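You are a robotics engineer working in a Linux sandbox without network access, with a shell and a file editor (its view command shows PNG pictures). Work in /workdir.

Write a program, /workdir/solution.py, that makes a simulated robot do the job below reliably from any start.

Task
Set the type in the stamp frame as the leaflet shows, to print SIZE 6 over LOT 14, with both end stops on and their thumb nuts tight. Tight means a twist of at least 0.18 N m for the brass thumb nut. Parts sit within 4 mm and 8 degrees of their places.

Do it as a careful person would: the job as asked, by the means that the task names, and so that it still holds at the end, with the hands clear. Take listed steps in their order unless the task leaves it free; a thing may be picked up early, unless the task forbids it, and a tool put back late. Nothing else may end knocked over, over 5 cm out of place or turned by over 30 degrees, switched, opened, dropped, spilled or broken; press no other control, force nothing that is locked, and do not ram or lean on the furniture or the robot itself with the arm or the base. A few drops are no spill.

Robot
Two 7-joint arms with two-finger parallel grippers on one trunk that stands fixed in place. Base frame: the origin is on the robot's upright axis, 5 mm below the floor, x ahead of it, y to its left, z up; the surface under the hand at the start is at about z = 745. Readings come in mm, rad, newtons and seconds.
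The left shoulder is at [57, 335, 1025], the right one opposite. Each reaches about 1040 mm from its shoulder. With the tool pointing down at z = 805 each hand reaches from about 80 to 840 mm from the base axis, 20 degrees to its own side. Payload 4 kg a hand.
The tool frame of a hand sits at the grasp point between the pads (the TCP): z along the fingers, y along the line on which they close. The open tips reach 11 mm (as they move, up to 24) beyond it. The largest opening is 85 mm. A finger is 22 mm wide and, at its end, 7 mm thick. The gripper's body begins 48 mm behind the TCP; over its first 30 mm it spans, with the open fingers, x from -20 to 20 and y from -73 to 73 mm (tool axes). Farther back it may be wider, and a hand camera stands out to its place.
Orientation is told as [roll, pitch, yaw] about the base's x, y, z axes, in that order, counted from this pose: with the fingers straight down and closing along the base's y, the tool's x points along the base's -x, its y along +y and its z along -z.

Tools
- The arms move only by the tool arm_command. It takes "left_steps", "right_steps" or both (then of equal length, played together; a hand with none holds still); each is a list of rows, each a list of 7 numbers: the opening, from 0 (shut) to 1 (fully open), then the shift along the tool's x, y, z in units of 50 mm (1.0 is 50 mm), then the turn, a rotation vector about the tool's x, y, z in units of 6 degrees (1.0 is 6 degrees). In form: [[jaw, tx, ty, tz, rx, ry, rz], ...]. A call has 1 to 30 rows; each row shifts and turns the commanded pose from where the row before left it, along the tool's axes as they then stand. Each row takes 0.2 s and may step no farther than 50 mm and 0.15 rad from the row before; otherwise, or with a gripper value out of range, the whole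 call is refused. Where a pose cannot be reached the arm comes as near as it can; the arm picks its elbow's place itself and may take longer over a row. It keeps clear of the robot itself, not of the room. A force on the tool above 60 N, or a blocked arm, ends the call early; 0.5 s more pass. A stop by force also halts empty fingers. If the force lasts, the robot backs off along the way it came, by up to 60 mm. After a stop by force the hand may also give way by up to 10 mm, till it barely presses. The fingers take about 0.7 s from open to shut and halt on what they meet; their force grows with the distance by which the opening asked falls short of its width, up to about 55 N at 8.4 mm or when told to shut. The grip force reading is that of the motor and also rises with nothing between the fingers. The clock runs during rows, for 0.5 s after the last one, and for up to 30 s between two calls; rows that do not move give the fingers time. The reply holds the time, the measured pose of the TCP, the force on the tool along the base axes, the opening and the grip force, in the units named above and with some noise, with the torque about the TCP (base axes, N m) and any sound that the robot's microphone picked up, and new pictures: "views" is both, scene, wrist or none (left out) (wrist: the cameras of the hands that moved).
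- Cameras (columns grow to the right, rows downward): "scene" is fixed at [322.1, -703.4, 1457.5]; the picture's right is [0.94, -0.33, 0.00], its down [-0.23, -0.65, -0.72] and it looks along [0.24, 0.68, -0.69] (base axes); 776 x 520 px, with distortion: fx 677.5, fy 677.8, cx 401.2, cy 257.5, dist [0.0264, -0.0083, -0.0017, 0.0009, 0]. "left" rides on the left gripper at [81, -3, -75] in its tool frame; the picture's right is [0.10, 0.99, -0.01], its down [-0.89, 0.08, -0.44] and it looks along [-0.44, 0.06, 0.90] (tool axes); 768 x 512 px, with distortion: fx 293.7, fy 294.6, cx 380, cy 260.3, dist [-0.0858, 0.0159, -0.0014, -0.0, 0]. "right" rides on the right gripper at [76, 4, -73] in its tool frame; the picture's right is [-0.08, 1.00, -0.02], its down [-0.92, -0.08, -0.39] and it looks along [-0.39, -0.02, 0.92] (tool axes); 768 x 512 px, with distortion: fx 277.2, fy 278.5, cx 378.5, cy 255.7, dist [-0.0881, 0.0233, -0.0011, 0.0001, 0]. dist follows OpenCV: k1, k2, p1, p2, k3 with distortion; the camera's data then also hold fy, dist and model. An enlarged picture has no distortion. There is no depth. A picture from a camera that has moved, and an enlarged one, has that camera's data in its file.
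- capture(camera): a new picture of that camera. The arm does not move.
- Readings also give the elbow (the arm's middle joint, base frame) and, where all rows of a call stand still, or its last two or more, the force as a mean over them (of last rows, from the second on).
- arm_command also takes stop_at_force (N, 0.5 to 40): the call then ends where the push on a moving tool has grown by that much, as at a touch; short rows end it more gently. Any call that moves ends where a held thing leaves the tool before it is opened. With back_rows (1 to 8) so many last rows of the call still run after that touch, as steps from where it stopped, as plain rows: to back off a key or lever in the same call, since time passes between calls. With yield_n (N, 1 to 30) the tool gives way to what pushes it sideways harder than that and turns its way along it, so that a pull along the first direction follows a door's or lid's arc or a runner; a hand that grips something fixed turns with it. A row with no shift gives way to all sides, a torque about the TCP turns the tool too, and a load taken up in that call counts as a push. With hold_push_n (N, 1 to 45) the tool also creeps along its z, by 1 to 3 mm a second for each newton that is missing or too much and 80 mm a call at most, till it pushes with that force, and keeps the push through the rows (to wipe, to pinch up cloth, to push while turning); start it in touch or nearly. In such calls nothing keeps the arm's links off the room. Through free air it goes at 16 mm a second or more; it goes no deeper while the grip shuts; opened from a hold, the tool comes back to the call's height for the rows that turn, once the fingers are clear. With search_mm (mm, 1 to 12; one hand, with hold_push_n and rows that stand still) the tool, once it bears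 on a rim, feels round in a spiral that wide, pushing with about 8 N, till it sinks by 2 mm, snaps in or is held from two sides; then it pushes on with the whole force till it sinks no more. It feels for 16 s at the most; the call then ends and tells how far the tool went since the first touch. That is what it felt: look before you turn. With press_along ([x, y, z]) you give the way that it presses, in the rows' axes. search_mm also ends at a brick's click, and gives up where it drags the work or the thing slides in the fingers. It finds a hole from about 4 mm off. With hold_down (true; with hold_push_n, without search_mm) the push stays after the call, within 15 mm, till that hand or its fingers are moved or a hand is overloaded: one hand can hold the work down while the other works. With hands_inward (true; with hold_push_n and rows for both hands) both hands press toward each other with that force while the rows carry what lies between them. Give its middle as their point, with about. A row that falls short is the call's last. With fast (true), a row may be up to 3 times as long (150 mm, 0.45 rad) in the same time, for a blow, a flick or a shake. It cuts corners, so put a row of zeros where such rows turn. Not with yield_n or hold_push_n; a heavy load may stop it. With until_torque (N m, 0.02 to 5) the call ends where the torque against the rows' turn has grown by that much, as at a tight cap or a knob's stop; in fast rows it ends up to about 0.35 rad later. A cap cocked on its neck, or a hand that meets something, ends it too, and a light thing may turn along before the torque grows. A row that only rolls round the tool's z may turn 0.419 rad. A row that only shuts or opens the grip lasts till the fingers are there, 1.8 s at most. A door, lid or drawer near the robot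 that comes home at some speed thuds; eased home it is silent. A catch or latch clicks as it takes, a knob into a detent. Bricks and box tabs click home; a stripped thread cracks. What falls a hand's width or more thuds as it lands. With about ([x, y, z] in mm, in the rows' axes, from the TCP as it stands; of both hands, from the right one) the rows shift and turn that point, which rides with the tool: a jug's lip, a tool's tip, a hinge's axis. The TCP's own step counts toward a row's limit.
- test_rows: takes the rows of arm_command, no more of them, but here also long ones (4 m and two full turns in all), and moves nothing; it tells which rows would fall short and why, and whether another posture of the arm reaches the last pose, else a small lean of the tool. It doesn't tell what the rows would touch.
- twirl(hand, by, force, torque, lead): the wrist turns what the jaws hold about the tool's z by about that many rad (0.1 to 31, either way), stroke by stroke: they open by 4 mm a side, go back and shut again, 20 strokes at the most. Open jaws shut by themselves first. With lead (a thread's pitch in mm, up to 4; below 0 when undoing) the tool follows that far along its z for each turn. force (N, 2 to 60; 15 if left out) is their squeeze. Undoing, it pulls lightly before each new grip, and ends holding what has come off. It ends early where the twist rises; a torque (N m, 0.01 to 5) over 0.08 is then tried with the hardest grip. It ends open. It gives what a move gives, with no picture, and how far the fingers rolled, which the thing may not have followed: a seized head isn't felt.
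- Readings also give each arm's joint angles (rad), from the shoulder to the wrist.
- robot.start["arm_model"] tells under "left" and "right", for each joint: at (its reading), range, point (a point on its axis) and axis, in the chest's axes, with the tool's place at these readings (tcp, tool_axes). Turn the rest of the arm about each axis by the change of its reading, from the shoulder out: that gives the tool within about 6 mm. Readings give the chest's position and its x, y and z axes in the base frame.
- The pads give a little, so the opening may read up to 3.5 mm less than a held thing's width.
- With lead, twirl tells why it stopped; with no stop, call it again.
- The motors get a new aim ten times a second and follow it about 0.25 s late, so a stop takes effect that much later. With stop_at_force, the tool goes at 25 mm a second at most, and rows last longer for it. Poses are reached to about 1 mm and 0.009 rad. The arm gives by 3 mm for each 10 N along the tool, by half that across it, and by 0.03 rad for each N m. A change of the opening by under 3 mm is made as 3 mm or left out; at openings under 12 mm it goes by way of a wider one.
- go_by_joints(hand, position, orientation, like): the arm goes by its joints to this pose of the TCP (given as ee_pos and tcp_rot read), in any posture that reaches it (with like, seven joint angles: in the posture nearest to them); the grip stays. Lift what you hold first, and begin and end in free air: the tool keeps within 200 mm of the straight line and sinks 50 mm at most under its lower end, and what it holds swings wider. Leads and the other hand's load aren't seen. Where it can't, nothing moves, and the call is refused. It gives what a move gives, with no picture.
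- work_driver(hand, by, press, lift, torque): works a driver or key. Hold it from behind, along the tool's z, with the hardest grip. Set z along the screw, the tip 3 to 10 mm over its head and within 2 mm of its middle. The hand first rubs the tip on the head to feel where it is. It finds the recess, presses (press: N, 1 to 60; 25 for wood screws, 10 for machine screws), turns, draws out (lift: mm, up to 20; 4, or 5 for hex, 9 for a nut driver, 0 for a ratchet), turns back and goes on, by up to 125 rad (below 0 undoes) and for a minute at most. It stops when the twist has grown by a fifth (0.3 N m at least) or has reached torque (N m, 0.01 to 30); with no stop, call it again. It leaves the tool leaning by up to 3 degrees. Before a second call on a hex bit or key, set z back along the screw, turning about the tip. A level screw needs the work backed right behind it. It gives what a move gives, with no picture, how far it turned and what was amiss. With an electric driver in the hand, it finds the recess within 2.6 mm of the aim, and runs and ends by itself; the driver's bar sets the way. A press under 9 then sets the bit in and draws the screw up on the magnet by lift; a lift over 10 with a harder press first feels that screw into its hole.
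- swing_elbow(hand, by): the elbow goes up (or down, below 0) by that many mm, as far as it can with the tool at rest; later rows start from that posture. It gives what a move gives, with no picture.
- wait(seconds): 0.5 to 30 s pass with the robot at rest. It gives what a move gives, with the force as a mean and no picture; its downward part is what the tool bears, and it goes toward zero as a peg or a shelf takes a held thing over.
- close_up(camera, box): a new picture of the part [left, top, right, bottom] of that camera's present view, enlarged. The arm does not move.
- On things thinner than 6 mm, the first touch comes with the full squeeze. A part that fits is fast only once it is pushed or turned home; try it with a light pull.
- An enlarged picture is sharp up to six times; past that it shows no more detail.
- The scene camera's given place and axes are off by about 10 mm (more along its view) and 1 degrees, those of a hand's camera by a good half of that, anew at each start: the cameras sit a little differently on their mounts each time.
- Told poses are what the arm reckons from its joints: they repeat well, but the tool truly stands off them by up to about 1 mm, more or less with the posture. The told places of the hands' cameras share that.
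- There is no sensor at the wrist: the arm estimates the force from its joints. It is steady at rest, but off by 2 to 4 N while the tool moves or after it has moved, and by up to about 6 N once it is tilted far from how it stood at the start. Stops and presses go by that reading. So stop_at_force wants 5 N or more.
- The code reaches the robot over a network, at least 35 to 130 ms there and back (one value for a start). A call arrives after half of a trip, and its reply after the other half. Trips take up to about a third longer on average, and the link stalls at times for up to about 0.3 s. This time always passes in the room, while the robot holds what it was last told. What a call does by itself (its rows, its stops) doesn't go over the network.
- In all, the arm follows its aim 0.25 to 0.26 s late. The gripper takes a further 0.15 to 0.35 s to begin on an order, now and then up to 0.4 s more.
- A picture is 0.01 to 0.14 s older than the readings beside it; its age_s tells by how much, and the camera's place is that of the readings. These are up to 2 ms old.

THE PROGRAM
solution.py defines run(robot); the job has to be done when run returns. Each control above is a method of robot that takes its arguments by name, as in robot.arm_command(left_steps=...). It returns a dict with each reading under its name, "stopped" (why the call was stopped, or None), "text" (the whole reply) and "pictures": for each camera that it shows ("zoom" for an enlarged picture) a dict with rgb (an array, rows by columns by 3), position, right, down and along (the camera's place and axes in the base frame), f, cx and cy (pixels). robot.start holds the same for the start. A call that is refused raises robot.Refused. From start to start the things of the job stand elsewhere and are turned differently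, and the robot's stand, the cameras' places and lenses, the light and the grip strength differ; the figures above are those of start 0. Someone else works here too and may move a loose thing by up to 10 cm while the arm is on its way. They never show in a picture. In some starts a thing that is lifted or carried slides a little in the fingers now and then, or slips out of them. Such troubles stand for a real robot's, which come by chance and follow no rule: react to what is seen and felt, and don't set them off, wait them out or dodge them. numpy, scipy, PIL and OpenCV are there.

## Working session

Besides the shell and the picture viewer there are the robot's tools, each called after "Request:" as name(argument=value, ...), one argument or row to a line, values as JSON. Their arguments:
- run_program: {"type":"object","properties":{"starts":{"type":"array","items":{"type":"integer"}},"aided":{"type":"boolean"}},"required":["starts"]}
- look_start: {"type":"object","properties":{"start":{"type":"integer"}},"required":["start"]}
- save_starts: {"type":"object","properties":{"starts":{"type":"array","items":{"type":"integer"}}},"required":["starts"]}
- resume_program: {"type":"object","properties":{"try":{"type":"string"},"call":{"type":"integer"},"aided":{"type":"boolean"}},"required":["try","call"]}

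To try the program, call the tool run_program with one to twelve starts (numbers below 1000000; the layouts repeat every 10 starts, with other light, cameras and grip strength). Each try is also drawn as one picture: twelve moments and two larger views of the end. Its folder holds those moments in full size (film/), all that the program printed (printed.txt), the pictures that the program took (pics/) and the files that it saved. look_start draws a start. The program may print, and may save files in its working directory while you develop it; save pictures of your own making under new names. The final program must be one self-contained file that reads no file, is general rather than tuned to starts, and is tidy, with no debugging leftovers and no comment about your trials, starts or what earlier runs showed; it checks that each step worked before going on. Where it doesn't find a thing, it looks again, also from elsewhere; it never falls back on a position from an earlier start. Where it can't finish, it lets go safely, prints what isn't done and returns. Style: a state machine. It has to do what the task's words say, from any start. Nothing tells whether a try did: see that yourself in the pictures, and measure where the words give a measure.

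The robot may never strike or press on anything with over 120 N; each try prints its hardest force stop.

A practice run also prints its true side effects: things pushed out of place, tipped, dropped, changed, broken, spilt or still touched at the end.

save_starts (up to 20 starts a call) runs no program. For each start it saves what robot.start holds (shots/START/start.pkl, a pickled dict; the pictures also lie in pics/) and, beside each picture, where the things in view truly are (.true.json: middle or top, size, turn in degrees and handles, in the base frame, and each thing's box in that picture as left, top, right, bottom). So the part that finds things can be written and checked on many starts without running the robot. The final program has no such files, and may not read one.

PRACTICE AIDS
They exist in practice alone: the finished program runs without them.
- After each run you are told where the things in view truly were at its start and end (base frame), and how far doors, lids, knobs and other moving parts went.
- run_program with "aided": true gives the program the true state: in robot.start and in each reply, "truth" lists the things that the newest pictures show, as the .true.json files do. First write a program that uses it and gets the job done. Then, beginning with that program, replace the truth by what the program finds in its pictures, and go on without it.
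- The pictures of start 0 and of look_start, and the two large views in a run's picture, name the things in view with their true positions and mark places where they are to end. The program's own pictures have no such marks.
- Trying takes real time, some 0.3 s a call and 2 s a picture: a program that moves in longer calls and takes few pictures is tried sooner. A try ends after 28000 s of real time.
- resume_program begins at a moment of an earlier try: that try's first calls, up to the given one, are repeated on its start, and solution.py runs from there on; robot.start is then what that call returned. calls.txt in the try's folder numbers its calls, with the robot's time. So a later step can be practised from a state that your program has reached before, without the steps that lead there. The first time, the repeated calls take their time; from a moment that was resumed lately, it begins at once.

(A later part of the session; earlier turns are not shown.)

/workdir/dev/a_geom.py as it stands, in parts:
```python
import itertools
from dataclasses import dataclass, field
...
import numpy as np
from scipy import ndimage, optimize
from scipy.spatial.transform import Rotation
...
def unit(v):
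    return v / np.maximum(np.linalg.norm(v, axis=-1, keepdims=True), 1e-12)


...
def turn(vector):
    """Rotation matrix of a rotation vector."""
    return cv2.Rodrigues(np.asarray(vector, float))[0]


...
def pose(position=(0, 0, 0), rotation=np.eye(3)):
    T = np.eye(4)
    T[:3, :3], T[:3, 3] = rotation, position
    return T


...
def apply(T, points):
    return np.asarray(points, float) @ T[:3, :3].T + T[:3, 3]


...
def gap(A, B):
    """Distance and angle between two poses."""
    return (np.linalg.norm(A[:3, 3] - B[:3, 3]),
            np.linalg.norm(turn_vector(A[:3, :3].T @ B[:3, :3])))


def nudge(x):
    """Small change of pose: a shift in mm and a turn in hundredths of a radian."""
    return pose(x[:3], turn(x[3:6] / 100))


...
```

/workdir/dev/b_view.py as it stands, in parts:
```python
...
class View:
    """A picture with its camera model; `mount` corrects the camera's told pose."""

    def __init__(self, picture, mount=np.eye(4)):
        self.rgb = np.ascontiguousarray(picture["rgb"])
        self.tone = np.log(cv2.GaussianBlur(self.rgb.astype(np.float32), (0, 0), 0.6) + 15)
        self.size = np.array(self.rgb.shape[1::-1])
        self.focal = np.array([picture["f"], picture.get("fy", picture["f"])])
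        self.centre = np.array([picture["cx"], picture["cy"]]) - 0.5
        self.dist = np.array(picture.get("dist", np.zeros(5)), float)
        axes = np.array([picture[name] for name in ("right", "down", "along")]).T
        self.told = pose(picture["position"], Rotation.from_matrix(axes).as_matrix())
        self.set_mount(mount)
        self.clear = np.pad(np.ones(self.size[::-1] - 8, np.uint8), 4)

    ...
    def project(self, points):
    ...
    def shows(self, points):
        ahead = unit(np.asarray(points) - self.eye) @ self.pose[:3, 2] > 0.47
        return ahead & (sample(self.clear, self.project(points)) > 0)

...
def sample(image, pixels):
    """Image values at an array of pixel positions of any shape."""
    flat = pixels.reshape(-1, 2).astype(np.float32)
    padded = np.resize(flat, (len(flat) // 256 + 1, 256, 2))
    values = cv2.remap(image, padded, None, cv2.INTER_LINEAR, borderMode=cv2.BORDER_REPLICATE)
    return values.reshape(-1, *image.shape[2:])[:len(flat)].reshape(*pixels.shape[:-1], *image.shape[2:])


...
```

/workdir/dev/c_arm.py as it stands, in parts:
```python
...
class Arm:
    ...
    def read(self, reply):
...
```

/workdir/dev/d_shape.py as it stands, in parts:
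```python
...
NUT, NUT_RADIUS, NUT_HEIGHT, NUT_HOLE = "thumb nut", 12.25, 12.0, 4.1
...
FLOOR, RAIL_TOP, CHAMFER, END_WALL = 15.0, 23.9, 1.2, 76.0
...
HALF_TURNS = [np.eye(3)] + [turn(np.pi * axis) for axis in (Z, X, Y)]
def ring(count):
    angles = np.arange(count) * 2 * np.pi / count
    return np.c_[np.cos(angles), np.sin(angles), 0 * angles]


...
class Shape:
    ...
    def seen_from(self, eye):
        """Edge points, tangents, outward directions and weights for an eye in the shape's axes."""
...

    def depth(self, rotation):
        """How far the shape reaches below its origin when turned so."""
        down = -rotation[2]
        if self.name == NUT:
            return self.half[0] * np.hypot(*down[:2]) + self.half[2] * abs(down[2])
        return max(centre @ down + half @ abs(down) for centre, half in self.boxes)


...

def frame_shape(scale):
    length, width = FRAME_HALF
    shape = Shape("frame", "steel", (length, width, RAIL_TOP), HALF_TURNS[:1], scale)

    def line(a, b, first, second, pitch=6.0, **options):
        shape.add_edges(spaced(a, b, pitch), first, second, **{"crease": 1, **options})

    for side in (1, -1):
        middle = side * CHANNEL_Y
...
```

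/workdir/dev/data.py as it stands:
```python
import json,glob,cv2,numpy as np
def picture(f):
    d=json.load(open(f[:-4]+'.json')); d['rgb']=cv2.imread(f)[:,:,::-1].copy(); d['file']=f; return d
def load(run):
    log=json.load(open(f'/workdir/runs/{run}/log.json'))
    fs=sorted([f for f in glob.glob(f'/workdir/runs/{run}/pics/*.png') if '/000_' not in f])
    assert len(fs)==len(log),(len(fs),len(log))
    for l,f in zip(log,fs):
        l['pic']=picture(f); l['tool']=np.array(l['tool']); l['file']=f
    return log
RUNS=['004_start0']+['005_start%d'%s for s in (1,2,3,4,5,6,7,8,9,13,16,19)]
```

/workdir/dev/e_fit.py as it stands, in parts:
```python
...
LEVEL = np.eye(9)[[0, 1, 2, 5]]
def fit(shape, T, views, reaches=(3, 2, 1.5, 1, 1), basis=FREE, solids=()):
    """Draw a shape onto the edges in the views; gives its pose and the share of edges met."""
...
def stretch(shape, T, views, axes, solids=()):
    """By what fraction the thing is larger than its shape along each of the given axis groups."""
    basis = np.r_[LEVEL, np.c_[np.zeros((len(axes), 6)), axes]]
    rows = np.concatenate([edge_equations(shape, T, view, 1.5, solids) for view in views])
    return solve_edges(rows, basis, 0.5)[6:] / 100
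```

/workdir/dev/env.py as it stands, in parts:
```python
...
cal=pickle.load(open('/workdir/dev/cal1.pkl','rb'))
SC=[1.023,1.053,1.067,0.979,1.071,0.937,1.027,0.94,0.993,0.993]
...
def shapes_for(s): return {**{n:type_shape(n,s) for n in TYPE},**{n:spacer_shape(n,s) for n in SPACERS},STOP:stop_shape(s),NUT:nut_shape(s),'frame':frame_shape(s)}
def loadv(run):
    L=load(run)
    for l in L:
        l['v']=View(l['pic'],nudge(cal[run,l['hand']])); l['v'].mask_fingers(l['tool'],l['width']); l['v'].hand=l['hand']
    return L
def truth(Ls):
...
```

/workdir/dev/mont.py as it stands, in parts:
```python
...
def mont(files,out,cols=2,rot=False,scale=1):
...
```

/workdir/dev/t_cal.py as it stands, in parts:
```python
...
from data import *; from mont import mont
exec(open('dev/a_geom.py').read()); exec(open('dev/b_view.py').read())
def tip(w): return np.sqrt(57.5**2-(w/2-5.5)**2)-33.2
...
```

```bash
cd /workdir; cat > dev/g_relief.py <<'EOF'
# ---------------------------------------------------------------- searching several views at once

class Relief:
    """The edges on which several views agree, in a grid of cells over the table.

    Each cell holds a complex number: its size tells how many views show an edge
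    there, its angle is twice that of the edge's normal.
    """

    def __init__(self, views, low, high, cell):
        self.low, self.cell = np.array(low, float), np.array(cell, float)
        self.count = np.ceil((high - self.low) / self.cell).astype(int)
        x, y, levels = (self.low[i] + self.cell[i] * np.arange(self.count[i]) for i in range(3))
        ground = np.stack(np.broadcast_arrays(x[:, None], y, levels[0]), -1)
        total = np.zeros((len(levels), len(x), len(y), 3), np.float32)
        for view in views:
            tone = sample(view.tone, view.project(ground))
            slope = sum(part * cv2.Sobel(tone, -1, *order, scale=0.25) for part, order in ((1, (0, 1)), (1j, (1, 0))))
            edges = (slope ** 2).mean(2)
            edges /= abs(edges) + 0.012
            steepness = unit(view.eye - ground)[..., 2]
            weight = ndimage.minimum_filter(view.shows(ground), 3) * steepness ** 2
            layer = (np.dstack([edges.real, edges.imag, np.ones(edges.shape)]) * weight[..., None]).astype(np.float32)
            row, column, _ = (view.eye - self.low) / self.cell
            for sums, z in zip(total, levels):
                k = (view.eye[2] - z) / (view.eye[2] - levels[0])
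                sums += cv2.warpAffine(layer, np.array([[k, 0, (1 - k) * column], [0, k, (1 - k) * row]]),
                                       (len(y), len(x)))
        self.seen = total[0, :, :, 2].copy()
        self.edges = np.zeros(self.count, np.complex64)
        for level, sums in enumerate(total):
            mean = sums[..., :2] / (sums[..., 2:] + 0.4)
            mean -= cv2.GaussianBlur(mean, (0, 0), 5)
            self.edges[..., level] = mean[..., 0] + 1j * mean[..., 1]


EOF
cat > /tmp/t1.py <<'EOF'
exec(open('dev/env.py').read())
ims=[]
for run in sys.argv[1:]:
    L=loadv(run); tr=truth(L); F=[T for n,T,t in tr if n=='frame'][0]
    V=[l['v'] for l in L if l['tag'].startswith('s')] if isinstance(L[0]['tag'],str) else None
    print([l['tag'] for l in L][:20])
EOF
python /tmp/t1.py 005_start6; cat dev/x_collect.py
```

```text
['survey', 'survey', 'survey', 'survey', 'survey', 'survey', 'survey', 'survey', 'survey', 'survey', 'survey', 'survey', 'survey', 'survey', 'stamp frame', 'stamp frame', 'figure one block', 'figure one block', 'end stop', 'end stop']
import time, json
def run(robot):
    arms={n:Arm(robot,n) for n in('left','right')}
    log=[]; LOG=open('moves.txt','w',buffering=1)
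    def mv(a,*T,**k):
        t=time.time(); r=a.move(*T,**k)
        print(file=LOG,*(a.name,np.round(T[-1][:3,3]),'gap',np.round(gap(a.pose,T[-1]),3),'q',a.joints,'swivel %.2f'%a.swivel(),'pred',np.round(a.posture(a.pose,a.swivel()),2),'t',r['t'],'real %.1f'%(time.time()-t),r['stopped']))
    def shot(a,tag):
        t=time.time(); r=robot.capture(camera=a.name); log.append(dict(tag=tag,hand=a.name,tool=a.pose.tolist(),width=a.width,truth=r['truth'],pos=list(r['pictures'][a.name]['position'])))
    def tool(a,x,y,z,yaw,lean=0):
        return pose([x,y*a.side,z],turn(Z*yaw*a.side)@turn(Y*lean)@TOOL_DOWN)
    for a in arms.values(): mv(a,tool(a,330,430,1030,0.8))
    for a in arms.values():
        for v in [(500,300,970,0.15,0.15),(690,330,970,0.2,-0.1),(690,90,970,-0.15,-0.1),(430,70,950,-0.3,-0.25),(560,40,990,1.5,0.0),(660,220,990,3.0,0.0),(560,380,990,4.4,0.0)]:
            mv(a,tool(a,*v),rest=1); shot(a,'survey')
        mv(a,tool(a,330,430,1030,0.8))
    th={}
    for l in log:
        for t in l['truth']: th[(t['name'],tuple(np.round(np.array(t['centre'])/30)))]=t
    rng=np.random.default_rng(int(robot.start['left_ee_pos'][0]*10))
    for a in arms.values():
        for t in sorted(th.values(),key=lambda t:t['centre'][1]):
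            c=np.array(t['centre'])
            if (c[1]-20)*a.side<0 and t['name']!='stamp frame': continue
            if not any(k in t['name'] for k in('block','spacer','stop','nut','frame')): continue
            az=np.arctan2(c[1]-a.shoulder[1],c[0]-a.shoulder[0])
            for yaw,hgt in ((0.1,110),(rng.uniform(0.8,1.3),75)):
                for lean in np.arange(0,0.8,0.05):
                    R=turn(Z*az)@turn(-Y*lean)@turn(Z*yaw*a.side)@TOOL_DOWN
                    T=pose(c-R[:,2]*(hgt+(30 if t['name']=='stamp frame' else 0)),R)
                    if a.posture(T)[0]>20: break
                mv(a,T,rest=1); shot(a,t['name'])
        mv(a,shifted(a.aim,Z*80),tool(a,330,430,1030,0.8))
    json.dump(log,open('log.json','w'))
```

```bash
cd /workdir; cat > /tmp/t1.py <<'EOF'
exec(open('dev/env.py').read())
ims=[]
for run in sys.argv[1:]:
    L=loadv(run); tr=truth(L); F=[T for n,T,t in tr if n=='frame'][0]
    V=[l['v'] for l in L if l['tag']=='survey']
    t=time.time(); z=F[2,3]
    R=Relief(V,(230,-560,z),(1030,600,z+42),(1.5,1.5,2.5)); print(time.time()-t,R.edges.shape)
    m=abs(R.edges); best=m.argmax(2); mx=m.max(2)
    hsv=np.dstack([(best*9).astype(np.uint8),np.full(best.shape,255,np.uint8),np.clip(mx*500,0,255).astype(np.uint8)])
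    im=cv2.cvtColor(hsv,cv2.COLOR_HSV2BGR)[::-1,::-1]
    ims.append(im)
cv2.imwrite('v/rel.png',np.hstack(ims))
EOF
python /tmp/t1.py 005_start6 005_start9
```

```text
2.5354368686676025 (534, 774, 17)
2.103332042694092 (534, 774, 17)
```

View /workdir/v/rel.png

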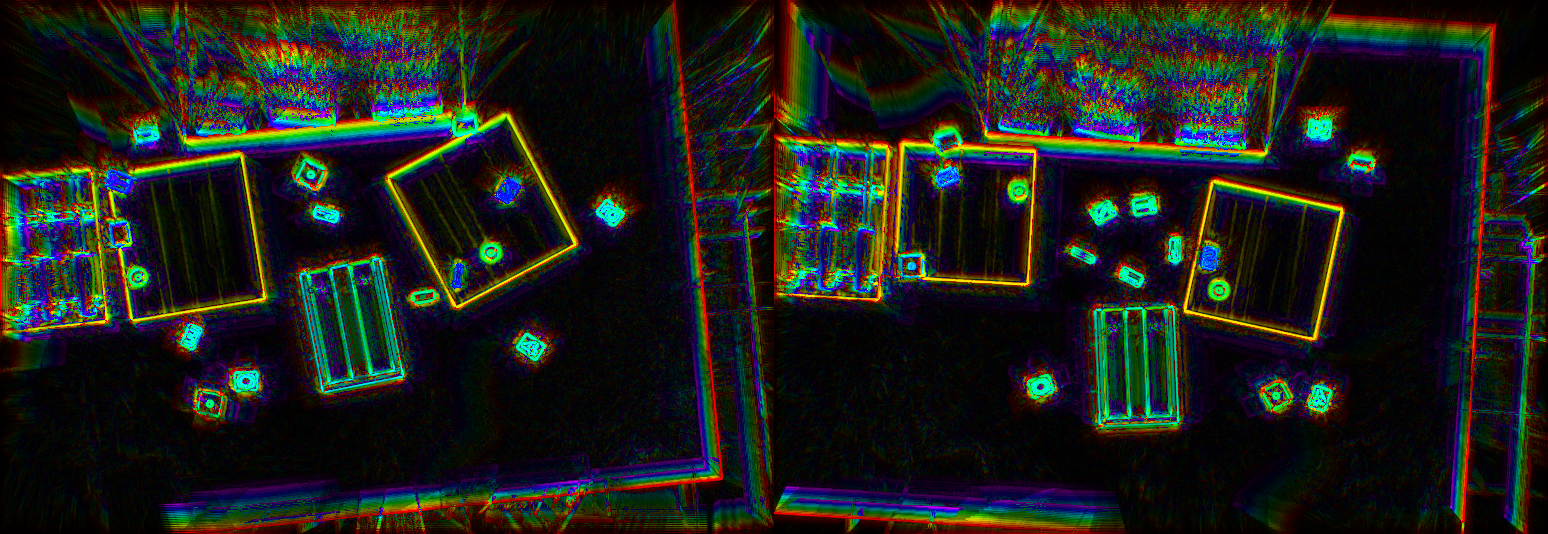

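```bash
cd /workdir; python - <<'EOF'
import re
s=open('dev/b_view.py').read()
s=s.replace('''    """A picture with its camera model; `mount` corrects the camera's told pose."""

    def __init__(self, picture, mount=np.eye(4)):''','''    """A picture with its camera model; `mount` corrects the told pose, `cast` the colours."""

    def __init__(self, picture, mount=np.eye(4), cast=0):''').replace("(0, 0), 0.6) + 15)","(0, 0), 0.6) + 15) - np.float32(cast)")
open('dev/b_view.py','w').write(s)
s=open('dev/env.py').read()
s=s.replace('''    for l in L:
        l['v']=View(l['pic'],nudge(cal[run,l['hand']])); ''','''    casts={}
    for h in ('left','right'):
        ls=[l for l in L if l['hand']==h][:7]
        if not ls: continue
        f=View({**ls[0]['pic'],'rgb':np.mean([l['pic']['rgb'] for l in ls],0)},nudge(cal[run,h]))
        grey = apply(ls[0]['tool'],[(11, side * (ls[0]['width'] / 2 + 4.2), z) for side in (1, -1) for z in range(-20, 0)])
        c=np.median(sample(f.tone,f.project(grey)),0); casts[h]=c-c[1]
    for l in L:
        l['v']=View(l['pic'],nudge(cal[run,l['hand']]),casts[l['hand']]); ''').replace("def loadv(run):\n    L=load(run)","def loadv(run,n=None):\n    L=load(run,n)")
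open('dev/env.py','w').write(s)
s=open('dev/data.py').read()
s=s.replace("def load(run):","def load(run,n=None):").replace("    for l,f in zip(log,fs):","    log=log[:n]\n    for l,f in zip(log,fs):")
open('dev/data.py','w').write(s)
s=open('dev/a_geom.py').read()
s=s.replace("from scipy import ndimage, optimize","from scipy import ndimage, optimize, sparse")
open('dev/a_geom.py','w').write(s)
EOF
cat > dev/h_find.py <<'EOF'
def nearest_views(views, point, count):
    """The closest views that show the whole of a small thing at the point."""
    showing = [view for view in views if view.shows(point + 16 * ring(6)).sum() >= 5]
    return sorted(showing, key=lambda view: np.linalg.norm(view.eye - point))[:count]


def top_edges(shape, rotation):
    """The edges that show from above: their points and their directions, coded as in Relief."""
    points, tangents, _, weights = shape.seen_from(5000 * rotation[2])
    return points @ rotation.T, -weights * (tangents @ rotation.T @ (1, 1j, 0)) ** 2


def find_frame(views, scales):
    """The frame's pose, its scale, and the share of its edges that the views show."""
    relief = Relief(views, (*ROOM_LOW, TABLE_RANGE[0] + RAIL_TOP), (*ROOM_HIGH, TABLE_RANGE[1] + RAIL_TOP), (2.5, 2.5, 3.0))
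    levels = abs(relief.edges).argmax(2)
    flat = np.take_along_axis(relief.edges, levels[..., None], 2).view(np.float32)
    guesses = []
    for scale, yaw in itertools.product(scales, np.radians(range(0, 180, 3))):
        points, codes = top_edges(frame_shape(scale), turn(yaw * Z))
        on_top = abs(points[:, 2] - RAIL_TOP * scale) < 2
        cells = np.round(points[on_top, :2] / 2.5).astype(int)
        pattern = np.zeros((101, 101, 1), np.complex64)
        pattern[cells[:, 0] + 50, cells[:, 1] + 50, 0] = codes[on_top]
        response = cv2.matchTemplate(flat, pattern.view(np.float32), cv2.TM_CCORR)
        middle = np.add(np.unravel_index(response.argmax(), response.shape), 50)
        level = np.median(levels[tuple((cells + middle).T)])
        position = relief.low + relief.cell * (*middle, level) - RAIL_TOP * scale * Z
        guesses.append((response.max(), scale, pose(position, turn(yaw * Z))))
    found = []
    for (_, scale, T), flip in itertools.product(sorted(guesses, key=lambda guess: -guess[0])[:3], HALF_TURNS[:2]):
        T, near = T @ pose(rotation=flip), nearest_views(views, T[:3, 3], 8)
        for reaches in ((5, 3, 2), (2, 1.5)):
            T, _ = fit(frame_shape(scale), T, near, reaches, LEVEL)
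            if len(scales) > 1:
                scale *= 1 + stretch(frame_shape(scale), T, near, [(1, 1, 1)])[0]
        found.append((*fit(frame_shape(scale), T, near, (1.5, 1), LEVEL), scale))
    return max(found, key=lambda option: option[1]), found


EOF
cat > dev/a0_const.py <<'EOF'
EOF
rm dev/a0_const.py
python - <<'EOF'
s=open('/workdir/dev/g_relief.py').read()
s=s.replace('class Relief:','''ROOM_LOW, ROOM_HIGH = (200.0, -600.0), (1040.0, 620.0)
TABLE_RANGE = (705.0, 780.0)


class Relief:''')
open('/workdir/dev/g_relief.py','w').write(s)
s=open('/workdir/dev/d_shape.py').read()
s=s.replace('def frame_shape(scale):','@functools.lru_cache\ndef frame_shape(scale):')
open('/workdir/dev/d_shape.py','w').write(s)
s=open('/workdir/dev/a_geom.py').read()
s=s.replace('import itertools','import functools\nimport itertools')
open('/workdir/dev/a_geom.py','w').write(s)
EOF
cat > /tmp/t2.py <<'EOF'
exec(open('dev/env.py').read())
out={}
for run in RUNS:
    L=loadv(run,14); tr=truth(L); F=[T for n,T,t in tr if n=='frame'][0]
    V=[l['v'] for l in L]
    t=time.time(); (T,q,s),al=find_frame(V,(0.94,1.0,1.06)); out[run]=(T,s)
    print(run,'%.1fs'%(time.time()-t),np.round(T[:3,3]-F[:3,3],1),np.round(np.degrees(gap(T,F)[1]),1),'q %.2f s %.3f true %.3f'%(q,s,SC[int(run.split('start')[1])%10]),[(round(a[1],2),round(a[2],3)) for a in al[:4]])
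pickle.dump(out,open('dev/frames.pkl','wb'))
EOF
python /tmp/t2.py 2>&1 | sed 's/np.float64//g'
```

```text
004_start0 5.6s [ 0.1  0.7 -2.2] 0.4 q 0.62 s 1.031 true 1.023 [((0.52), (1.025)), ((0.47), (1.019)), ((0.47), (1.03)), ((0.62), (1.031))]
005_start1 5.5s [-0.2 -0.  -0.4] 0.0 q 0.59 s 1.057 true 1.053 [((0.48), (1.056)), ((0.45), (1.055)), ((0.33), (1.015)), ((0.41), (1.02))]
005_start2 4.7s [10.5  4.1  0.6] 179.9 q 0.49 s 1.067 true 1.067 [((0.49), (1.067)), ((0.49), (1.068)), ((0.49), (1.067)), ((0.49), (1.068))]
005_start3 4.7s [-1.9 10.6 -0.8] 179.6 q 0.51 s 0.988 true 0.979 [((0.51), (0.988)), ((0.51), (0.989)), ((0.51), (0.988)), ((0.51), (0.989))]
005_start4 5.4s [ 1.1 11.8 -1. ] 179.7 q 0.50 s 1.077 true 1.071 [((0.5), (1.077)), ((0.49), (1.074)), ((0.31), (0.998)), ((0.31), (0.996))]
005_start5 5.3s [-8.7  5.   0.7] 0.5 q 0.48 s 0.937 true 0.937 [((0.47), (0.94)), ((0.48), (0.937)), ((0.36), (1.0)), ((0.39), (0.988))]
005_start6 5.3s [ 1.7  1.3 -0.4] 0.2 q 0.54 s 1.042 true 1.027 [((0.46), (1.022)), ((0.42), (1.014)), ((0.47), (1.036)), ((0.54), (1.042))]
005_start7 5.4s [-2.  12.1 -0.4] 179.9 q 0.50 s 0.943 true 0.940 [((0.5), (0.943)), ((0.49), (0.941)), ((0.33), (0.986)), ((0.39), (0.988))]
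005_start8 5.2s [-2.2 10.7 -1.4] 0.3 q 0.45 s 0.999 true 0.993 [((0.43), (0.998)), ((0.45), (0.999)), ((0.43), (0.998)), ((0.45), (0.999))]
005_start9 5.4s [11.5 -0.3 -1. ] 179.7 q 0.44 s 1.001 true 0.993 [((0.44), (1.001)), ((0.44), (0.996)), ((0.44), (1.0)), ((0.43), (0.998))]
005_start13 5.4s [-0.1  1.4 -2.1] 0.3 q 0.54 s 0.994 true 0.979 [((0.45), (0.988)), ((0.54), (0.994)), ((0.45), (0.988)), ((0.45), (0.989))]
005_start16 5.5s [ 1.3 -0.6 -1.5] 0.0 q 0.50 s 1.048 true 1.027 [((0.44), (1.02)), ((0.41), (1.014)), ((0.43), (1.044)), ((0.5), (1.048))]
005_start19 4.5s [11.1 -0.   0.2] 179.7 q 0.48 s 0.992 true 0.993 [((0.47), (0.993)), ((0.47), (0.997)), ((0.48), (0.992)), ((0.46), (0.994))]
```

```bash
cd /workdir; python - <<'EOF'
s=open('dev/h_find.py').read()
old=s[s.index("    found = []"):]
new='''    found = []
    _, first_scale, guess = max(guesses, key=lambda guess: guess[0])
    for flip, shift in itertools.product(HALF_TURNS[:2], (-11, -5, 0, 5, 11)):
        T, scale = refine_frame(guess @ pose(shift * X, flip), first_scale,
                                nearest_views(views, guess[:3, 3], 6), len(scales) > 1)
        found.append((*fit(frame_shape(scale), T, views, (1.5,), LEVEL), scale))
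    return max(found, key=lambda option: option[1]), found


def refine_frame(T, scale, views, rescale):
    for reaches in ((5, 3), (2,), (1.5,)):
        T, _ = fit(frame_shape(scale), T, views, reaches, LEVEL)
        if rescale:
            scale *= 1 + stretch(frame_shape(scale), T, views, [(1, 1, 1)])[0]
    return T, scale


'''
s=s.replace(old,new)
open('dev/h_find.py','w').write(s)
EOF
cat > /tmp/t2.py <<'EOF'
exec(open('dev/env.py').read())
out={}
for run in RUNS:
    L=loadv(run); tr=truth(L); F=[T for n,T,t in tr if n=='frame'][0]
    V=[l['v'] for l in L[:14]]
    t=time.time(); (T,q,s),al=find_frame(V,(0.94,1.0,1.06)); 
    print(run,'%.1fs'%(time.time()-t),np.round(T[:3,3]-F[:3,3],1),np.round(np.degrees(gap(T,F)[1]),1),'q %.2f s %.3f true %.3f'%(q,s,SC[int(run.split('start')[1])%10]),np.round([a[1] for a in al],2))
    C=[l['v'] for l in L if l['tag']=='stamp frame']
    T,s=refine_frame(T,s,C,True); T,q=fit(frame_shape(s),T,C,(1.5,1),LEVEL); out[run]=(T,s)
    print('      close',np.round(T[:3,3]-F[:3,3],1),'q %.2f s %.3f'%(q,s))
pickle.dump(out,open('dev/frames.pkl','wb'))
EOF
python /tmp/t2.py 2>&1 | sed 's/np.float64//g'
```

```text
004_start0 6.6s [ 0.2  0.6 -1.7] 0.5 q 0.63 s 1.024 true 1.023 [0.48 0.5  0.5  0.5  0.46 0.63 0.48 0.49 0.49 0.43]
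      close [-0.7  0.4 -0.6] q 0.71 s 1.021
005_start1 6.1s [-0.3 -0.2 -0.1] 0.0 q 0.59 s 1.053 true 1.053 [0.46 0.43 0.46 0.46 0.43 0.59 0.59 0.46 0.46 0.41]
      close [-0.3  0.1  0. ] q 0.73 s 1.053
005_start2 6.1s [-0.1 -0.4  0.5] 0.1 q 0.62 s 1.071 true 1.067 [0.46 0.45 0.48 0.48 0.46 0.62 0.48 0.47 0.47 0.43]
      close [ 0.5 -0.4 -1.3] q 0.69 s 1.075
005_start3 6.2s [-0.6 -0.2 -0.1] 0.3 q 0.55 s 0.983 true 0.979 [0.41 0.44 0.45 0.45 0.43 0.55 0.55 0.45 0.45 0.41]
      close [-0.3 -0.8  0.5] q 0.67 s 0.978
005_start4 6.3s [ 0.4 -0.1 -0.8] 0.3 q 0.60 s 1.074 true 1.071 [0.47 0.45 0.48 0.48 0.45 0.6  0.6  0.47 0.47 0.42]
      close [ 0.6  0.1 -0.9] q 0.72 s 1.074
005_start5 5.7s [-0.4  0.  -0.4] 0.4 q 0.57 s 0.938 true 0.937 [0.42 0.4  0.42 0.43 0.41 0.57 0.57 0.44 0.43 0.4 ]
      close [-0.1 -0.1 -0.7] q 0.76 s 0.937
005_start6 5.9s [0.9 1.1 0.6] 0.2 q 0.56 s 1.029 true 1.027 [0.43 0.41 0.44 0.43 0.41 0.56 0.56 0.41 0.41 0.39]
      close [ 1.1  0.6 -0.9] q 0.73 s 1.032
005_start7 5.8s [-1.2  0.9 -0.9] 0.2 q 0.60 s 0.943 true 0.940 [0.47 0.48 0.49 0.48 0.44 0.6  0.48 0.48 0.48 0.42]
      close [-0.8  0.8 -0.6] q 0.72 s 0.942
005_start8 5.7s [ 1.1 -0.6 -1.2] 0.3 q 0.56 s 0.994 true 0.993 [0.41 0.42 0.43 0.42 0.39 0.56 0.55 0.46 0.46 0.39]
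      close [ 0.8 -0.8 -1.1] q 0.63 s 0.990
005_start9 6.0s [ 1.2 -0.7 -0.9] 0.4 q 0.53 s 0.998 true 0.993 [0.42 0.42 0.43 0.43 0.42 0.53 0.53 0.42 0.42 0.37]
      close [ 1.3 -0.8 -1.1] q 0.75 s 0.996
005_start13 6.1s [-0.1  0.3 -2.3] 0.2 q 0.56 s 0.987 true 0.979 [0.42 0.41 0.44 0.44 0.42 0.56 0.56 0.44 0.44 0.39]
      close [-0.8 -0.2  0.4] q 0.65 s 0.979
005_start16 5.8s [-0.3 -1.1 -0.1] 0.0 q 0.57 s 1.031 true 1.027 [0.45 0.42 0.46 0.46 0.43 0.57 0.51 0.42 0.43 0.4 ]
      close [-0.3 -0.9 -0.4] q 0.70 s 1.027
005_start19 6.2s [-0.1 -0.5  0.1] 0.3 q 0.54 s 0.993 true 0.993 [0.43 0.44 0.44 0.45 0.43 0.54 0.54 0.45 0.43 0.44]
      close [ 0.3 -0.6 -1.5] q 0.71 s 0.998
```

```bash
cd /workdir; cat >> dev/g_relief.py <<'EOF'
EOF
python - <<'EOF'
s=open('/workdir/dev/g_relief.py').read().rstrip()+'''

    def spots(self, lowest, count):
        """The places where edges of all directions crowd above the given height."""
        edges = self.edges[..., max(0, round((lowest - self.low[2]) / self.cell[2])):]
        edges = np.take_along_axis(edges, abs(edges).argmax(2)[..., None], 2)[..., 0]
        edges *= np.clip(abs(edges) / 0.2 - 0.6, 0, 1) / (abs(edges) + 0.1)
        crowding = ndimage.gaussian_filter(abs(edges), 7) - abs(ndimage.gaussian_filter(edges, 7))
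        peaks = np.argwhere((crowding == ndimage.maximum_filter(crowding, 11)) & (crowding > 0.03))
        peaks = peaks[np.argsort(-crowding[tuple(peaks.T)])[:count]]
        return self.low[:2] + self.cell[:2] * peaks, crowding[tuple(peaks.T)], crowding


'''
open('/workdir/dev/g_relief.py','w').write(s)
EOF
cat > /tmp/t3.py <<'EOF'
exec(open('dev/env.py').read())
fr=pickle.load(open('dev/frames.pkl','rb')); ims=[]
for run in RUNS:
    L=loadv(run,14); tr=[t for t in truth(L) if t[0]!='frame']; F,s=fr[run]; z=F[2,3]
    V=[l['v'] for l in L[:14]]
    R=Relief(V,(*ROOM_LOW,z),(*ROOM_HIGH,z+45),(1.5,1.5,2.5))
    P,c,cr=R.spots(z+10,300)
    r=[(n,np.linalg.norm(P-T[:2,3],axis=1).argmin(),np.linalg.norm(P-T[:2,3],axis=1).min()) for n,T,t in tr]
    print(run,len(P),' '.join('%s:%d(%.0f,%.2f)'%(n[:4],i,d,c[i]) for n,i,d in r if d>4 or c[i]<0.25))
    im=cv2.cvtColor(np.clip(abs(R.edges[...,4:]).max(2)*500,0,255).astype(np.uint8),cv2.COLOR_GRAY2BGR)
    for p in ((P-R.low[:2])/1.5).astype(int): cv2.circle(im,(int(p[1]),int(p[0])),3,(0,0,255),-1)
    ims.append(im[::-1,::-1])
mont([ims[i] for i in (1,3,4,5)],'v/rel.png',2)
EOF
python /tmp/t3.py 2>&1 | sed 's/np.float64//g'
```

```text
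004_start0 132 S:7(5,0.67) I:82(17,0.31) Z:25(10,0.60) E:3(7,0.70) wide:19(8,0.63) 6:9(7,0.66) L:22(13,0.60) O:14(8,0.65) T:23(11,0.60) narr:64(15,0.41) 1:66(14,0.39) 4:5(4,0.67) end :35(10,0.56) end :46(6,0.50) thum:17(6,0.63)
005_start1 132 S:3(7,0.69) I:80(17,0.28) Z:21(11,0.59) E:14(7,0.65) wide:54(15,0.43) 6:4(7,0.69) L:41(13,0.52) O:12(7,0.66) T:8(10,0.67) narr:53(14,0.43) 1:26(12,0.58) 4:1(4,0.71) end :35(9,0.54) end :43(4,0.51) thum:7(10,0.67)
005_start2 137 S:6(5,0.65) I:79(17,0.30) Z:36(9,0.55) E:4(7,0.66) wide:62(12,0.39) 6:3(6,0.66) L:37(11,0.54) O:9(8,0.64) T:11(12,0.63) narr:58(16,0.43) 1:45(14,0.50) 4:13(10,0.63) end :48(5,0.50) end :43(9,0.50)
005_start3 119 S:3(4,0.66) I:66(17,0.32) Z:39(8,0.52) E:18(9,0.60) wide:47(7,0.46) 6:1(5,0.70) L:43(12,0.48) O:17(7,0.61) T:16(11,0.61) narr:53(11,0.44) 1:35(13,0.54) 4:14(8,0.62) end :42(9,0.48)
005_start4 143 S:4(7,0.69) I:75(16,0.35) Z:18(9,0.61) E:17(7,0.61) wide:63(11,0.39) 6:3(9,0.70) L:26(13,0.58) O:9(10,0.65) T:27(12,0.58) narr:62(15,0.39) 1:49(14,0.47) 4:1(6,0.73) end :48(7,0.47) end :39(6,0.50) thum:23(6,0.59)
005_start5 118 I:76(16,0.29) Z:29(9,0.56) E:19(8,0.60) wide:54(10,0.39) L:2(8,0.66) O:7(4,0.64) T:15(8,0.61) narr:57(14,0.38) 1:39(11,0.49) 4:8(8,0.64) end :30(7,0.55)
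005_start6 135 S:42(18,0.48) I:59(16,0.41) Z:27(8,0.58) E:24(8,0.59) wide:48(11,0.46) 6:3(4,0.71) L:44(13,0.48) O:8(6,0.66) T:7(13,0.66) narr:56(13,0.43) 1:52(11,0.45) 4:5(4,0.68) end :38(10,0.50) end :28(9,0.57)
005_start7 130 I:76(15,0.31) Z:28(8,0.58) E:24(5,0.60) wide:50(8,0.47) 6:13(7,0.64) L:61(12,0.41) O:12(7,0.64) T:32(9,0.57) narr:45(13,0.49) 1:65(12,0.38) 4:17(6,0.62) end :30(7,0.57) end :46(5,0.49) thum:16(4,0.63)
005_start8 118 S:10(8,0.64) I:73(17,0.30) Z:25(10,0.59) E:16(8,0.63) wide:45(9,0.46) 6:4(7,0.66) L:46(11,0.45) O:17(8,0.62) T:29(13,0.56) narr:36(11,0.53) 1:32(11,0.54) 4:1(6,0.71) end :20(5,0.60) end :34(15,0.53)
005_start9 141 I:77(16,0.31) Z:28(9,0.57) E:15(9,0.62) wide:40(14,0.50) 6:5(8,0.66) L:44(10,0.47) O:9(7,0.64) T:19(12,0.59) narr:70(17,0.34) 1:54(13,0.43) 4:7(6,0.65) end :41(5,0.49) end :36(6,0.52)
005_start13 102 S:4(5,0.64) I:61(17,0.31) Z:29(8,0.53) E:9(8,0.62) wide:36(10,0.48) 6:3(5,0.67) L:18(11,0.59) O:5(7,0.64) T:17(13,0.60) narr:44(12,0.42) 1:27(13,0.54) 4:12(9,0.61) end :43(10,0.42) end :32(5,0.51) thum:13(4,0.61)
005_start16 128 S:47(17,0.44) I:73(17,0.30) Z:20(9,0.59) E:15(11,0.62) wide:32(16,0.53) 6:2(6,0.70) L:43(13,0.45) O:3(5,0.69) T:4(8,0.68) narr:55(13,0.41) 1:45(13,0.44) 4:5(4,0.67) end :36(10,0.48)
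005_start19 129 I:71(16,0.30) Z:21(11,0.55) E:5(5,0.63) wide:34(13,0.47) 6:1(8,0.69) L:35(8,0.47) O:10(7,0.62) T:19(12,0.56) narr:63(17,0.34) 1:51(15,0.39) 4:7(6,0.62) end :30(4,0.50) end :25(6,0.53)
```

View /workdir/v/rel.png

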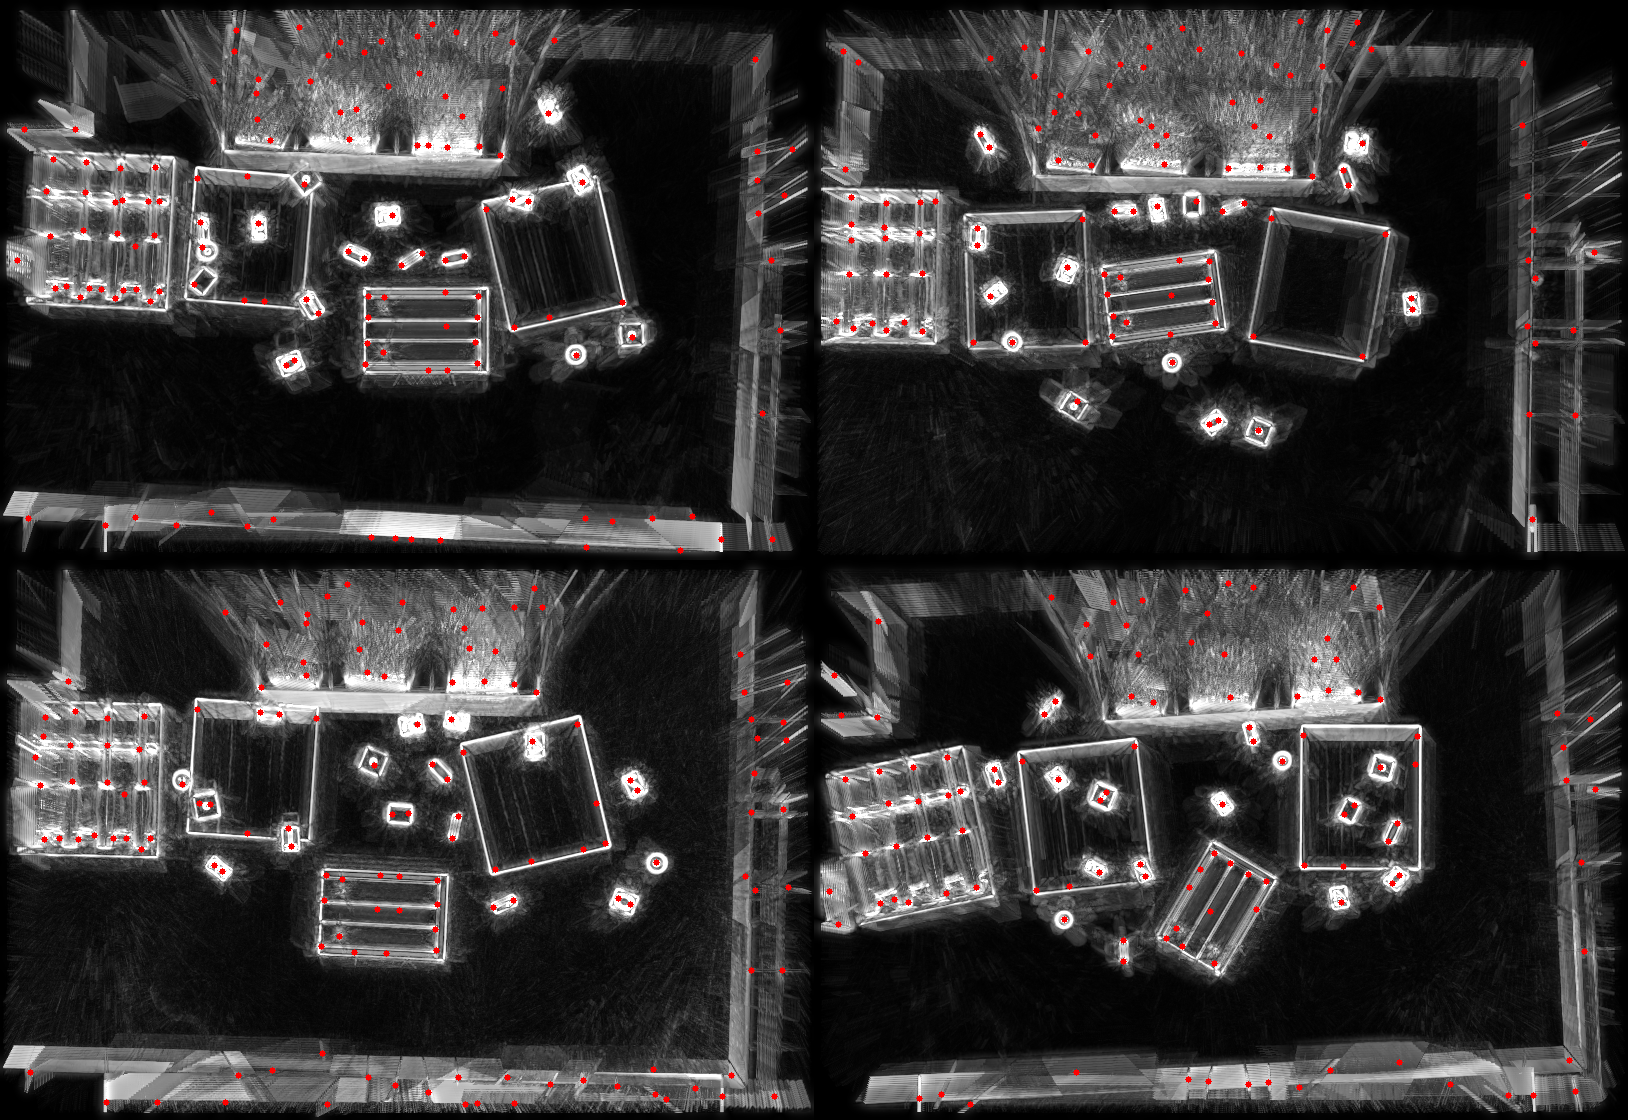

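```bash
cd /workdir; python - <<'EOF'
s=open('/workdir/dev/g_relief.py').read()
s=s[:s.index('    def spots')]+'''    def spots(self, patterns, count):
        """The cells, seen from above, at which any of the patterns fits best."""
        top = np.take_along_axis(self.edges, abs(self.edges).argmax(2)[..., None], 2)[..., 0]
        size = [fft.next_fast_len(n + 30) for n in top.shape]
        spectrum, response = fft.fft2(top * abs(top), size), np.zeros(size, np.float32)
        for cells, codes in patterns:
            kernel = np.zeros(size, np.complex64)
            kernel[-cells[:, 0], -cells[:, 1]] = codes
            response = np.maximum(response, fft.ifft2(spectrum * fft.fft2(kernel)).real)
        response = response[:len(top), :top.shape[1]]
        peaks = np.argwhere((response == ndimage.maximum_filter(response, 11)) & (response > 0.1))
        return peaks[np.argsort(-response[tuple(peaks.T)])[:count]]

    def search(self, options, count):
        """For each likely spot, the options (shape, rotation) as (score, shape, pose), best first."""
        patterns, tops = [], []
        for shape, rotation in options:
            points, tangents, _, weights = shape.seen_from(5000 * rotation[2])
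            points, codes = points @ rotation.T, -weights * (tangents @ rotation.T @ (1, -1j, 0)) ** 2
            tops.append(np.median(points[:, 2]) * Z)
            cells, first = np.unique(np.round((points - tops[-1]) / self.cell).astype(int), axis=0, return_index=True)
            patterns.append((cells, codes[first] / np.linalg.norm(codes[first])))
        cells, columns = np.unique(np.concatenate([p[0] for p in patterns]), axis=0, return_inverse=True)
        starts = np.cumsum([0] + [len(p[0]) for p in patterns])
        matrix = sparse.csr_matrix((np.concatenate([p[1] for p in patterns]), columns.ravel(), starts), dtype=np.complex64)
        margin = abs(cells).max(0) + (2, 2, 0)
        for spot in self.spots(patterns[::2], count):
            places = np.mgrid[-2:3, -2:3, :self.count[2]].reshape(3, -1).T
            rows = [np.arange(a - m, b + m) for a, b, m in zip((*spot, 0), (*spot + 1, self.count[2]), margin)]
            inside = [(row >= 0) & (row < n) for row, n in zip(rows, self.count)]
            block = self.edges[np.ix_(*(row * ok for row, ok in zip(rows, inside)))] * np.einsum("i,j,k->ijk", *inside)
            strides = np.array([block[0].size, block.shape[2], 1])
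            scores = (matrix @ block.ravel()[(cells @ strides)[:, None] + (places + margin) @ strides]).real
            best = self.low + self.cell * (places[scores.argmax(1)] + (*spot, 0)) - tops
            yield [(scores[i].max(), options[i][0], pose(best[i], options[i][1])) for i in np.argsort(-scores.max(1))[:60]]


'''
open('/workdir/dev/g_relief.py','w').write(s)
s=open('/workdir/dev/a_geom.py').read()
s=s.replace('import ndimage,','import fft, ndimage,')
open('/workdir/dev/a_geom.py','w').write(s)
s=open('/workdir/dev/h_find.py').read()
a=s.index('def top_edges'); b=s.index('    found = []')
s=s[:a]+'''def find_frame(views, scales):
    """The frame's pose, the share of its edges that the views show, and its scale."""
    low, high = np.add(TABLE_RANGE, RAIL_TOP)
    relief = Relief(views, (*ROOM_LOW, low), (*ROOM_HIGH, high), (2.5, 2.5, 3.0))
    options = [(frame_shape(scale), turn(yaw * Z)) for yaw in np.radians(range(0, 180, 3)) for scale in scales]
    _, shape, guess = max((ranking[0] for ranking in relief.search(options, 8)), key=lambda option: option[0])
'''+s[b:].replace("    _, first_scale, guess = max(guesses, key=lambda guess: guess[0])\n","").replace("first_scale","shape.scale")
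s+='''def rotations(shape, tilts):
    """The ways in which a shape can look when tilted so and then turned about the vertical."""
    found = []
    for tilt, yaw in itertools.product(tilts, np.radians(range(0, 360, 10))):
        rotation = turn(yaw * Z) @ turn(tilt)
        if not any(shape.angle_between(rotation, other) < 0.1 for other in found):
            found.append(rotation)
    return found


'''
open('/workdir/dev/h_find.py','w').write(s)
s=open('/workdir/dev/d_shape.py').read()
s=s.replace('''    def depth(self, rotation):''','''    def angle_between(self, first, second):
        """The angle between two rotations, as far as the shape's looks tell them apart."""
        if self.name == NUT:
            return np.arccos(min(abs(first[:, 2] @ second[:, 2]), 1))
        return np.arccos(np.clip((max(np.sum(first @ S * second) for S in self.symmetries) - 1) / 2, -1, 1))

    def depth(self, rotation):''')
open('/workdir/dev/d_shape.py','w').write(s)
EOF
cat > /tmp/t3.py <<'EOF'
exec(open('dev/env.py').read())
fr=pickle.load(open('dev/frames.pkl','rb')); ims=[]
for run in RUNS[:7]:
    L=loadv(run,14); tr=[t for t in truth(L) if t[0]!='frame']; F,s=fr[run]; z=F[2,3]
    V=[l['v'] for l in L[:14]]; sh=shapes_for(s); del sh['frame']
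    t=time.time(); (T,q,s2),_=find_frame(V,(0.94,1.0,1.06)); t0=time.time()
    R=Relief(V,(*ROOM_LOW,z+9),(*ROOM_HIGH,z+45),(1.5,1.5,2.5)); t1=time.time()
    opts=[(x,r) for x in sh.values() for r in rotations(x,[0*X])]; t2=time.time()
    res=list(R.search(opts,60)); print(run,'frame',np.round(gap(T,F),2),len(opts),np.round([t0-t,t1-t0,t2-t1,time.time()-t2],1))
    o=[]
    for i,r in sorted(enumerate(res),key=lambda r:-r[1][0][0])[:22]:
        sc,x,T=r[0]; n,Tt,_=min(tr,key=lambda t:gap(t[1],T)[0])
        o.append('%d:%s %.1f'%(i,x.name[:4],sc)+('' if gap(Tt,T)[0]<4 and n==x.name and x.angle_between(T[:3,:3],Tt[:3,:3])<0.2 else '(%s %.0f %.0f)'%(n[:4],gap(Tt,T)[0],np.degrees(x.angle_between(T[:3,:3],Tt[:3,:3])))))
    print(' | '.join(o))
EOF
python /tmp/t3.py 2>&1 | sed 's/np.float64//g'
```

```text
004_start0 frame [1.42 0.  ] 343 [5.6 2.4 0.1 2.6]
0:O 5.5 | 1:S 5.1 | 3:6 5.0 | 6:Z 4.5 | 2:4 4.4 | 4:T 4.4 | 5:E 4.1 | 12:L 4.0 | 8:end  3.8(end  1 90) | 7:thum 3.6(6 155 0) | 10:end  3.5 | 9:thum 3.5 | 11:1 3.3 | 15:wide 2.9 | 13:narr 2.7 | 16:I 2.6 | 17:O 2.2(narr 122 26) | 25:S 2.1(narr 175 64) | 33:wide 2.0(end  67 72) | 22:E 1.7(narr 137 116) | 55:wide 1.7(1 90 38) | 24:E 1.7(6 151 112)
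005_start1 frame [0.32 0.  ] 343 [4.8 2.5 0.1 2.6]
1:O 5.1 | 0:6 4.8 | 2:E 4.5 | 4:Z 4.1 | 3:4 4.0 | 8:end  3.9 | 5:L 3.7 | 7:thum 3.6(end  90 0) | 10:end  3.4 | 9:S 3.4 | 14:1 3.3 | 11:thum 3.3 | 6:T 3.1 | 12:narr 2.9 | 35:wide 2.8 | 17:I 2.8 | 15:6 2.4(Z 121 13) | 13:O 2.3(6 118 75) | 19:wide 2.0(6 134 5) | 18:wide 1.8(6 130 5) | 16:E 1.8(4 12 96) | 30:wide 1.8(wide 81 52)
005_start2 frame [1.91 0.  ] 343 [5.5 2.4 0.1 1.9]
2:O 5.0 | 0:6 4.9 | 1:E 4.9 | 3:S 4.7 | 4:Z 4.1 | 9:T 3.8 | 5:end  3.7 | 10:L 3.4 | 12:1 3.3 | 8:thum 3.3 | 6:thum 3.2(O 111 0) | 11:end  3.1 | 7:4 3.1 | 13:wide 3.0 | 14:narr 2.6 | 19:I 2.6 | 29:6 2.0(Z 100 124) | 25:6 2.0(narr 95 26) | 40:1 1.9(1 101 134) | 23:E 1.8(1 100 134) | 32:E 1.7(Z 91 56) | 55:E 1.7(1 75 124)
005_start3 frame [0.93 0.  ] 343 [4.7 2.  0.1 2.5]
0:O 5.4 | 3:6 5.0 | 1:S 4.7 | 2:E 4.4 | 4:Z 4.1 | 5:thum 3.9 | 7:end  3.9 | 6:thum 3.8 | 9:end  3.6 | 8:4 3.6 | 12:T 3.5 | 11:1 3.2 | 10:L 3.1 | 17:wide 3.0 | 14:I 2.6 | 18:narr 2.5 | 19:O 2.3(I 58 68) | 28:E 1.9(I 87 22) | 43:6 1.8(1 78 114) | 33:E 1.8(wide 8 89) | 20:E 1.6(I 62 22) | 34:narr 1.6(T 35 88)
005_start4 frame [308.99   2.86] 343 [5.4 2.5 0.1 2.8]
0:O 5.1 | 2:6 4.7 | 3:S 4.6 | 1:E 4.5 | 9:T 4.2 | 4:end  4.1 | 5:Z 4.0 | 11:4 3.9 | 7:end  3.7 | 6:thum 3.7(O 75 0) | 10:1 3.3 | 8:L 3.2 | 12:wide 3.0 | 14:I 2.9 | 13:thum 2.7 | 17:narr 2.6 | 15:6 2.3(S 90 10) | 19:O 2.2(S 58 80) | 31:O 1.9(end  41 79) | 45:1 1.8(thum 104 3) | 25:E 1.8(4 66 99) | 33:L 1.8(L 41 178)
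005_start5 frame [0.48 0.  ] 343 [5.5 2.3 0.1 2.6]
0:6 4.8 | 1:S 4.6 | 11:T 4.2 | 4:thum 4.1(L 63 0) | 2:O 4.1 | 5:end  4.0 | 9:E 4.0 | 8:Z 4.0 | 3:4 3.9 | 6:end  3.9(end  2 88) | 7:thum 3.8 | 10:L 3.4 | 13:1 2.6 | 12:wide 2.6 | 30:I 2.4 | 14:O 2.4(L 93 26) | 18:narr 2.2 | 17:O 2.2(end  126 73) | 19:1 1.8(end  9 88) | 15:E 1.8(end  72 73) | 37:L 1.8(T 96 99) | 41:E 1.8(O 40 146)
005_start6 frame [1.58 0.  ] 343 [5.4 2.6 0.1 2.7]
1:O 5.0 | 0:6 4.9 | 2:Z 4.4 | 4:E 4.3 | 3:T 3.8 | 5:4 3.8 | 6:thum 3.5(I 61 0) | 7:thum 3.5 | 9:end  3.4 | 10:end  3.3 | 8:1 3.2 | 12:I 3.0 | 13:wide 2.9(S 2 12) | 16:L 2.8 | 11:wide 2.8 | 14:narr 2.7 | 15:O 2.3(S 125 68) | 27:O 1.9(S 105 68) | 23:6 1.8(S 64 22) | 26:O 1.8(S 105 68) | 25:6 1.8(S 64 22) | 32:O 1.8(S 67 68)
```

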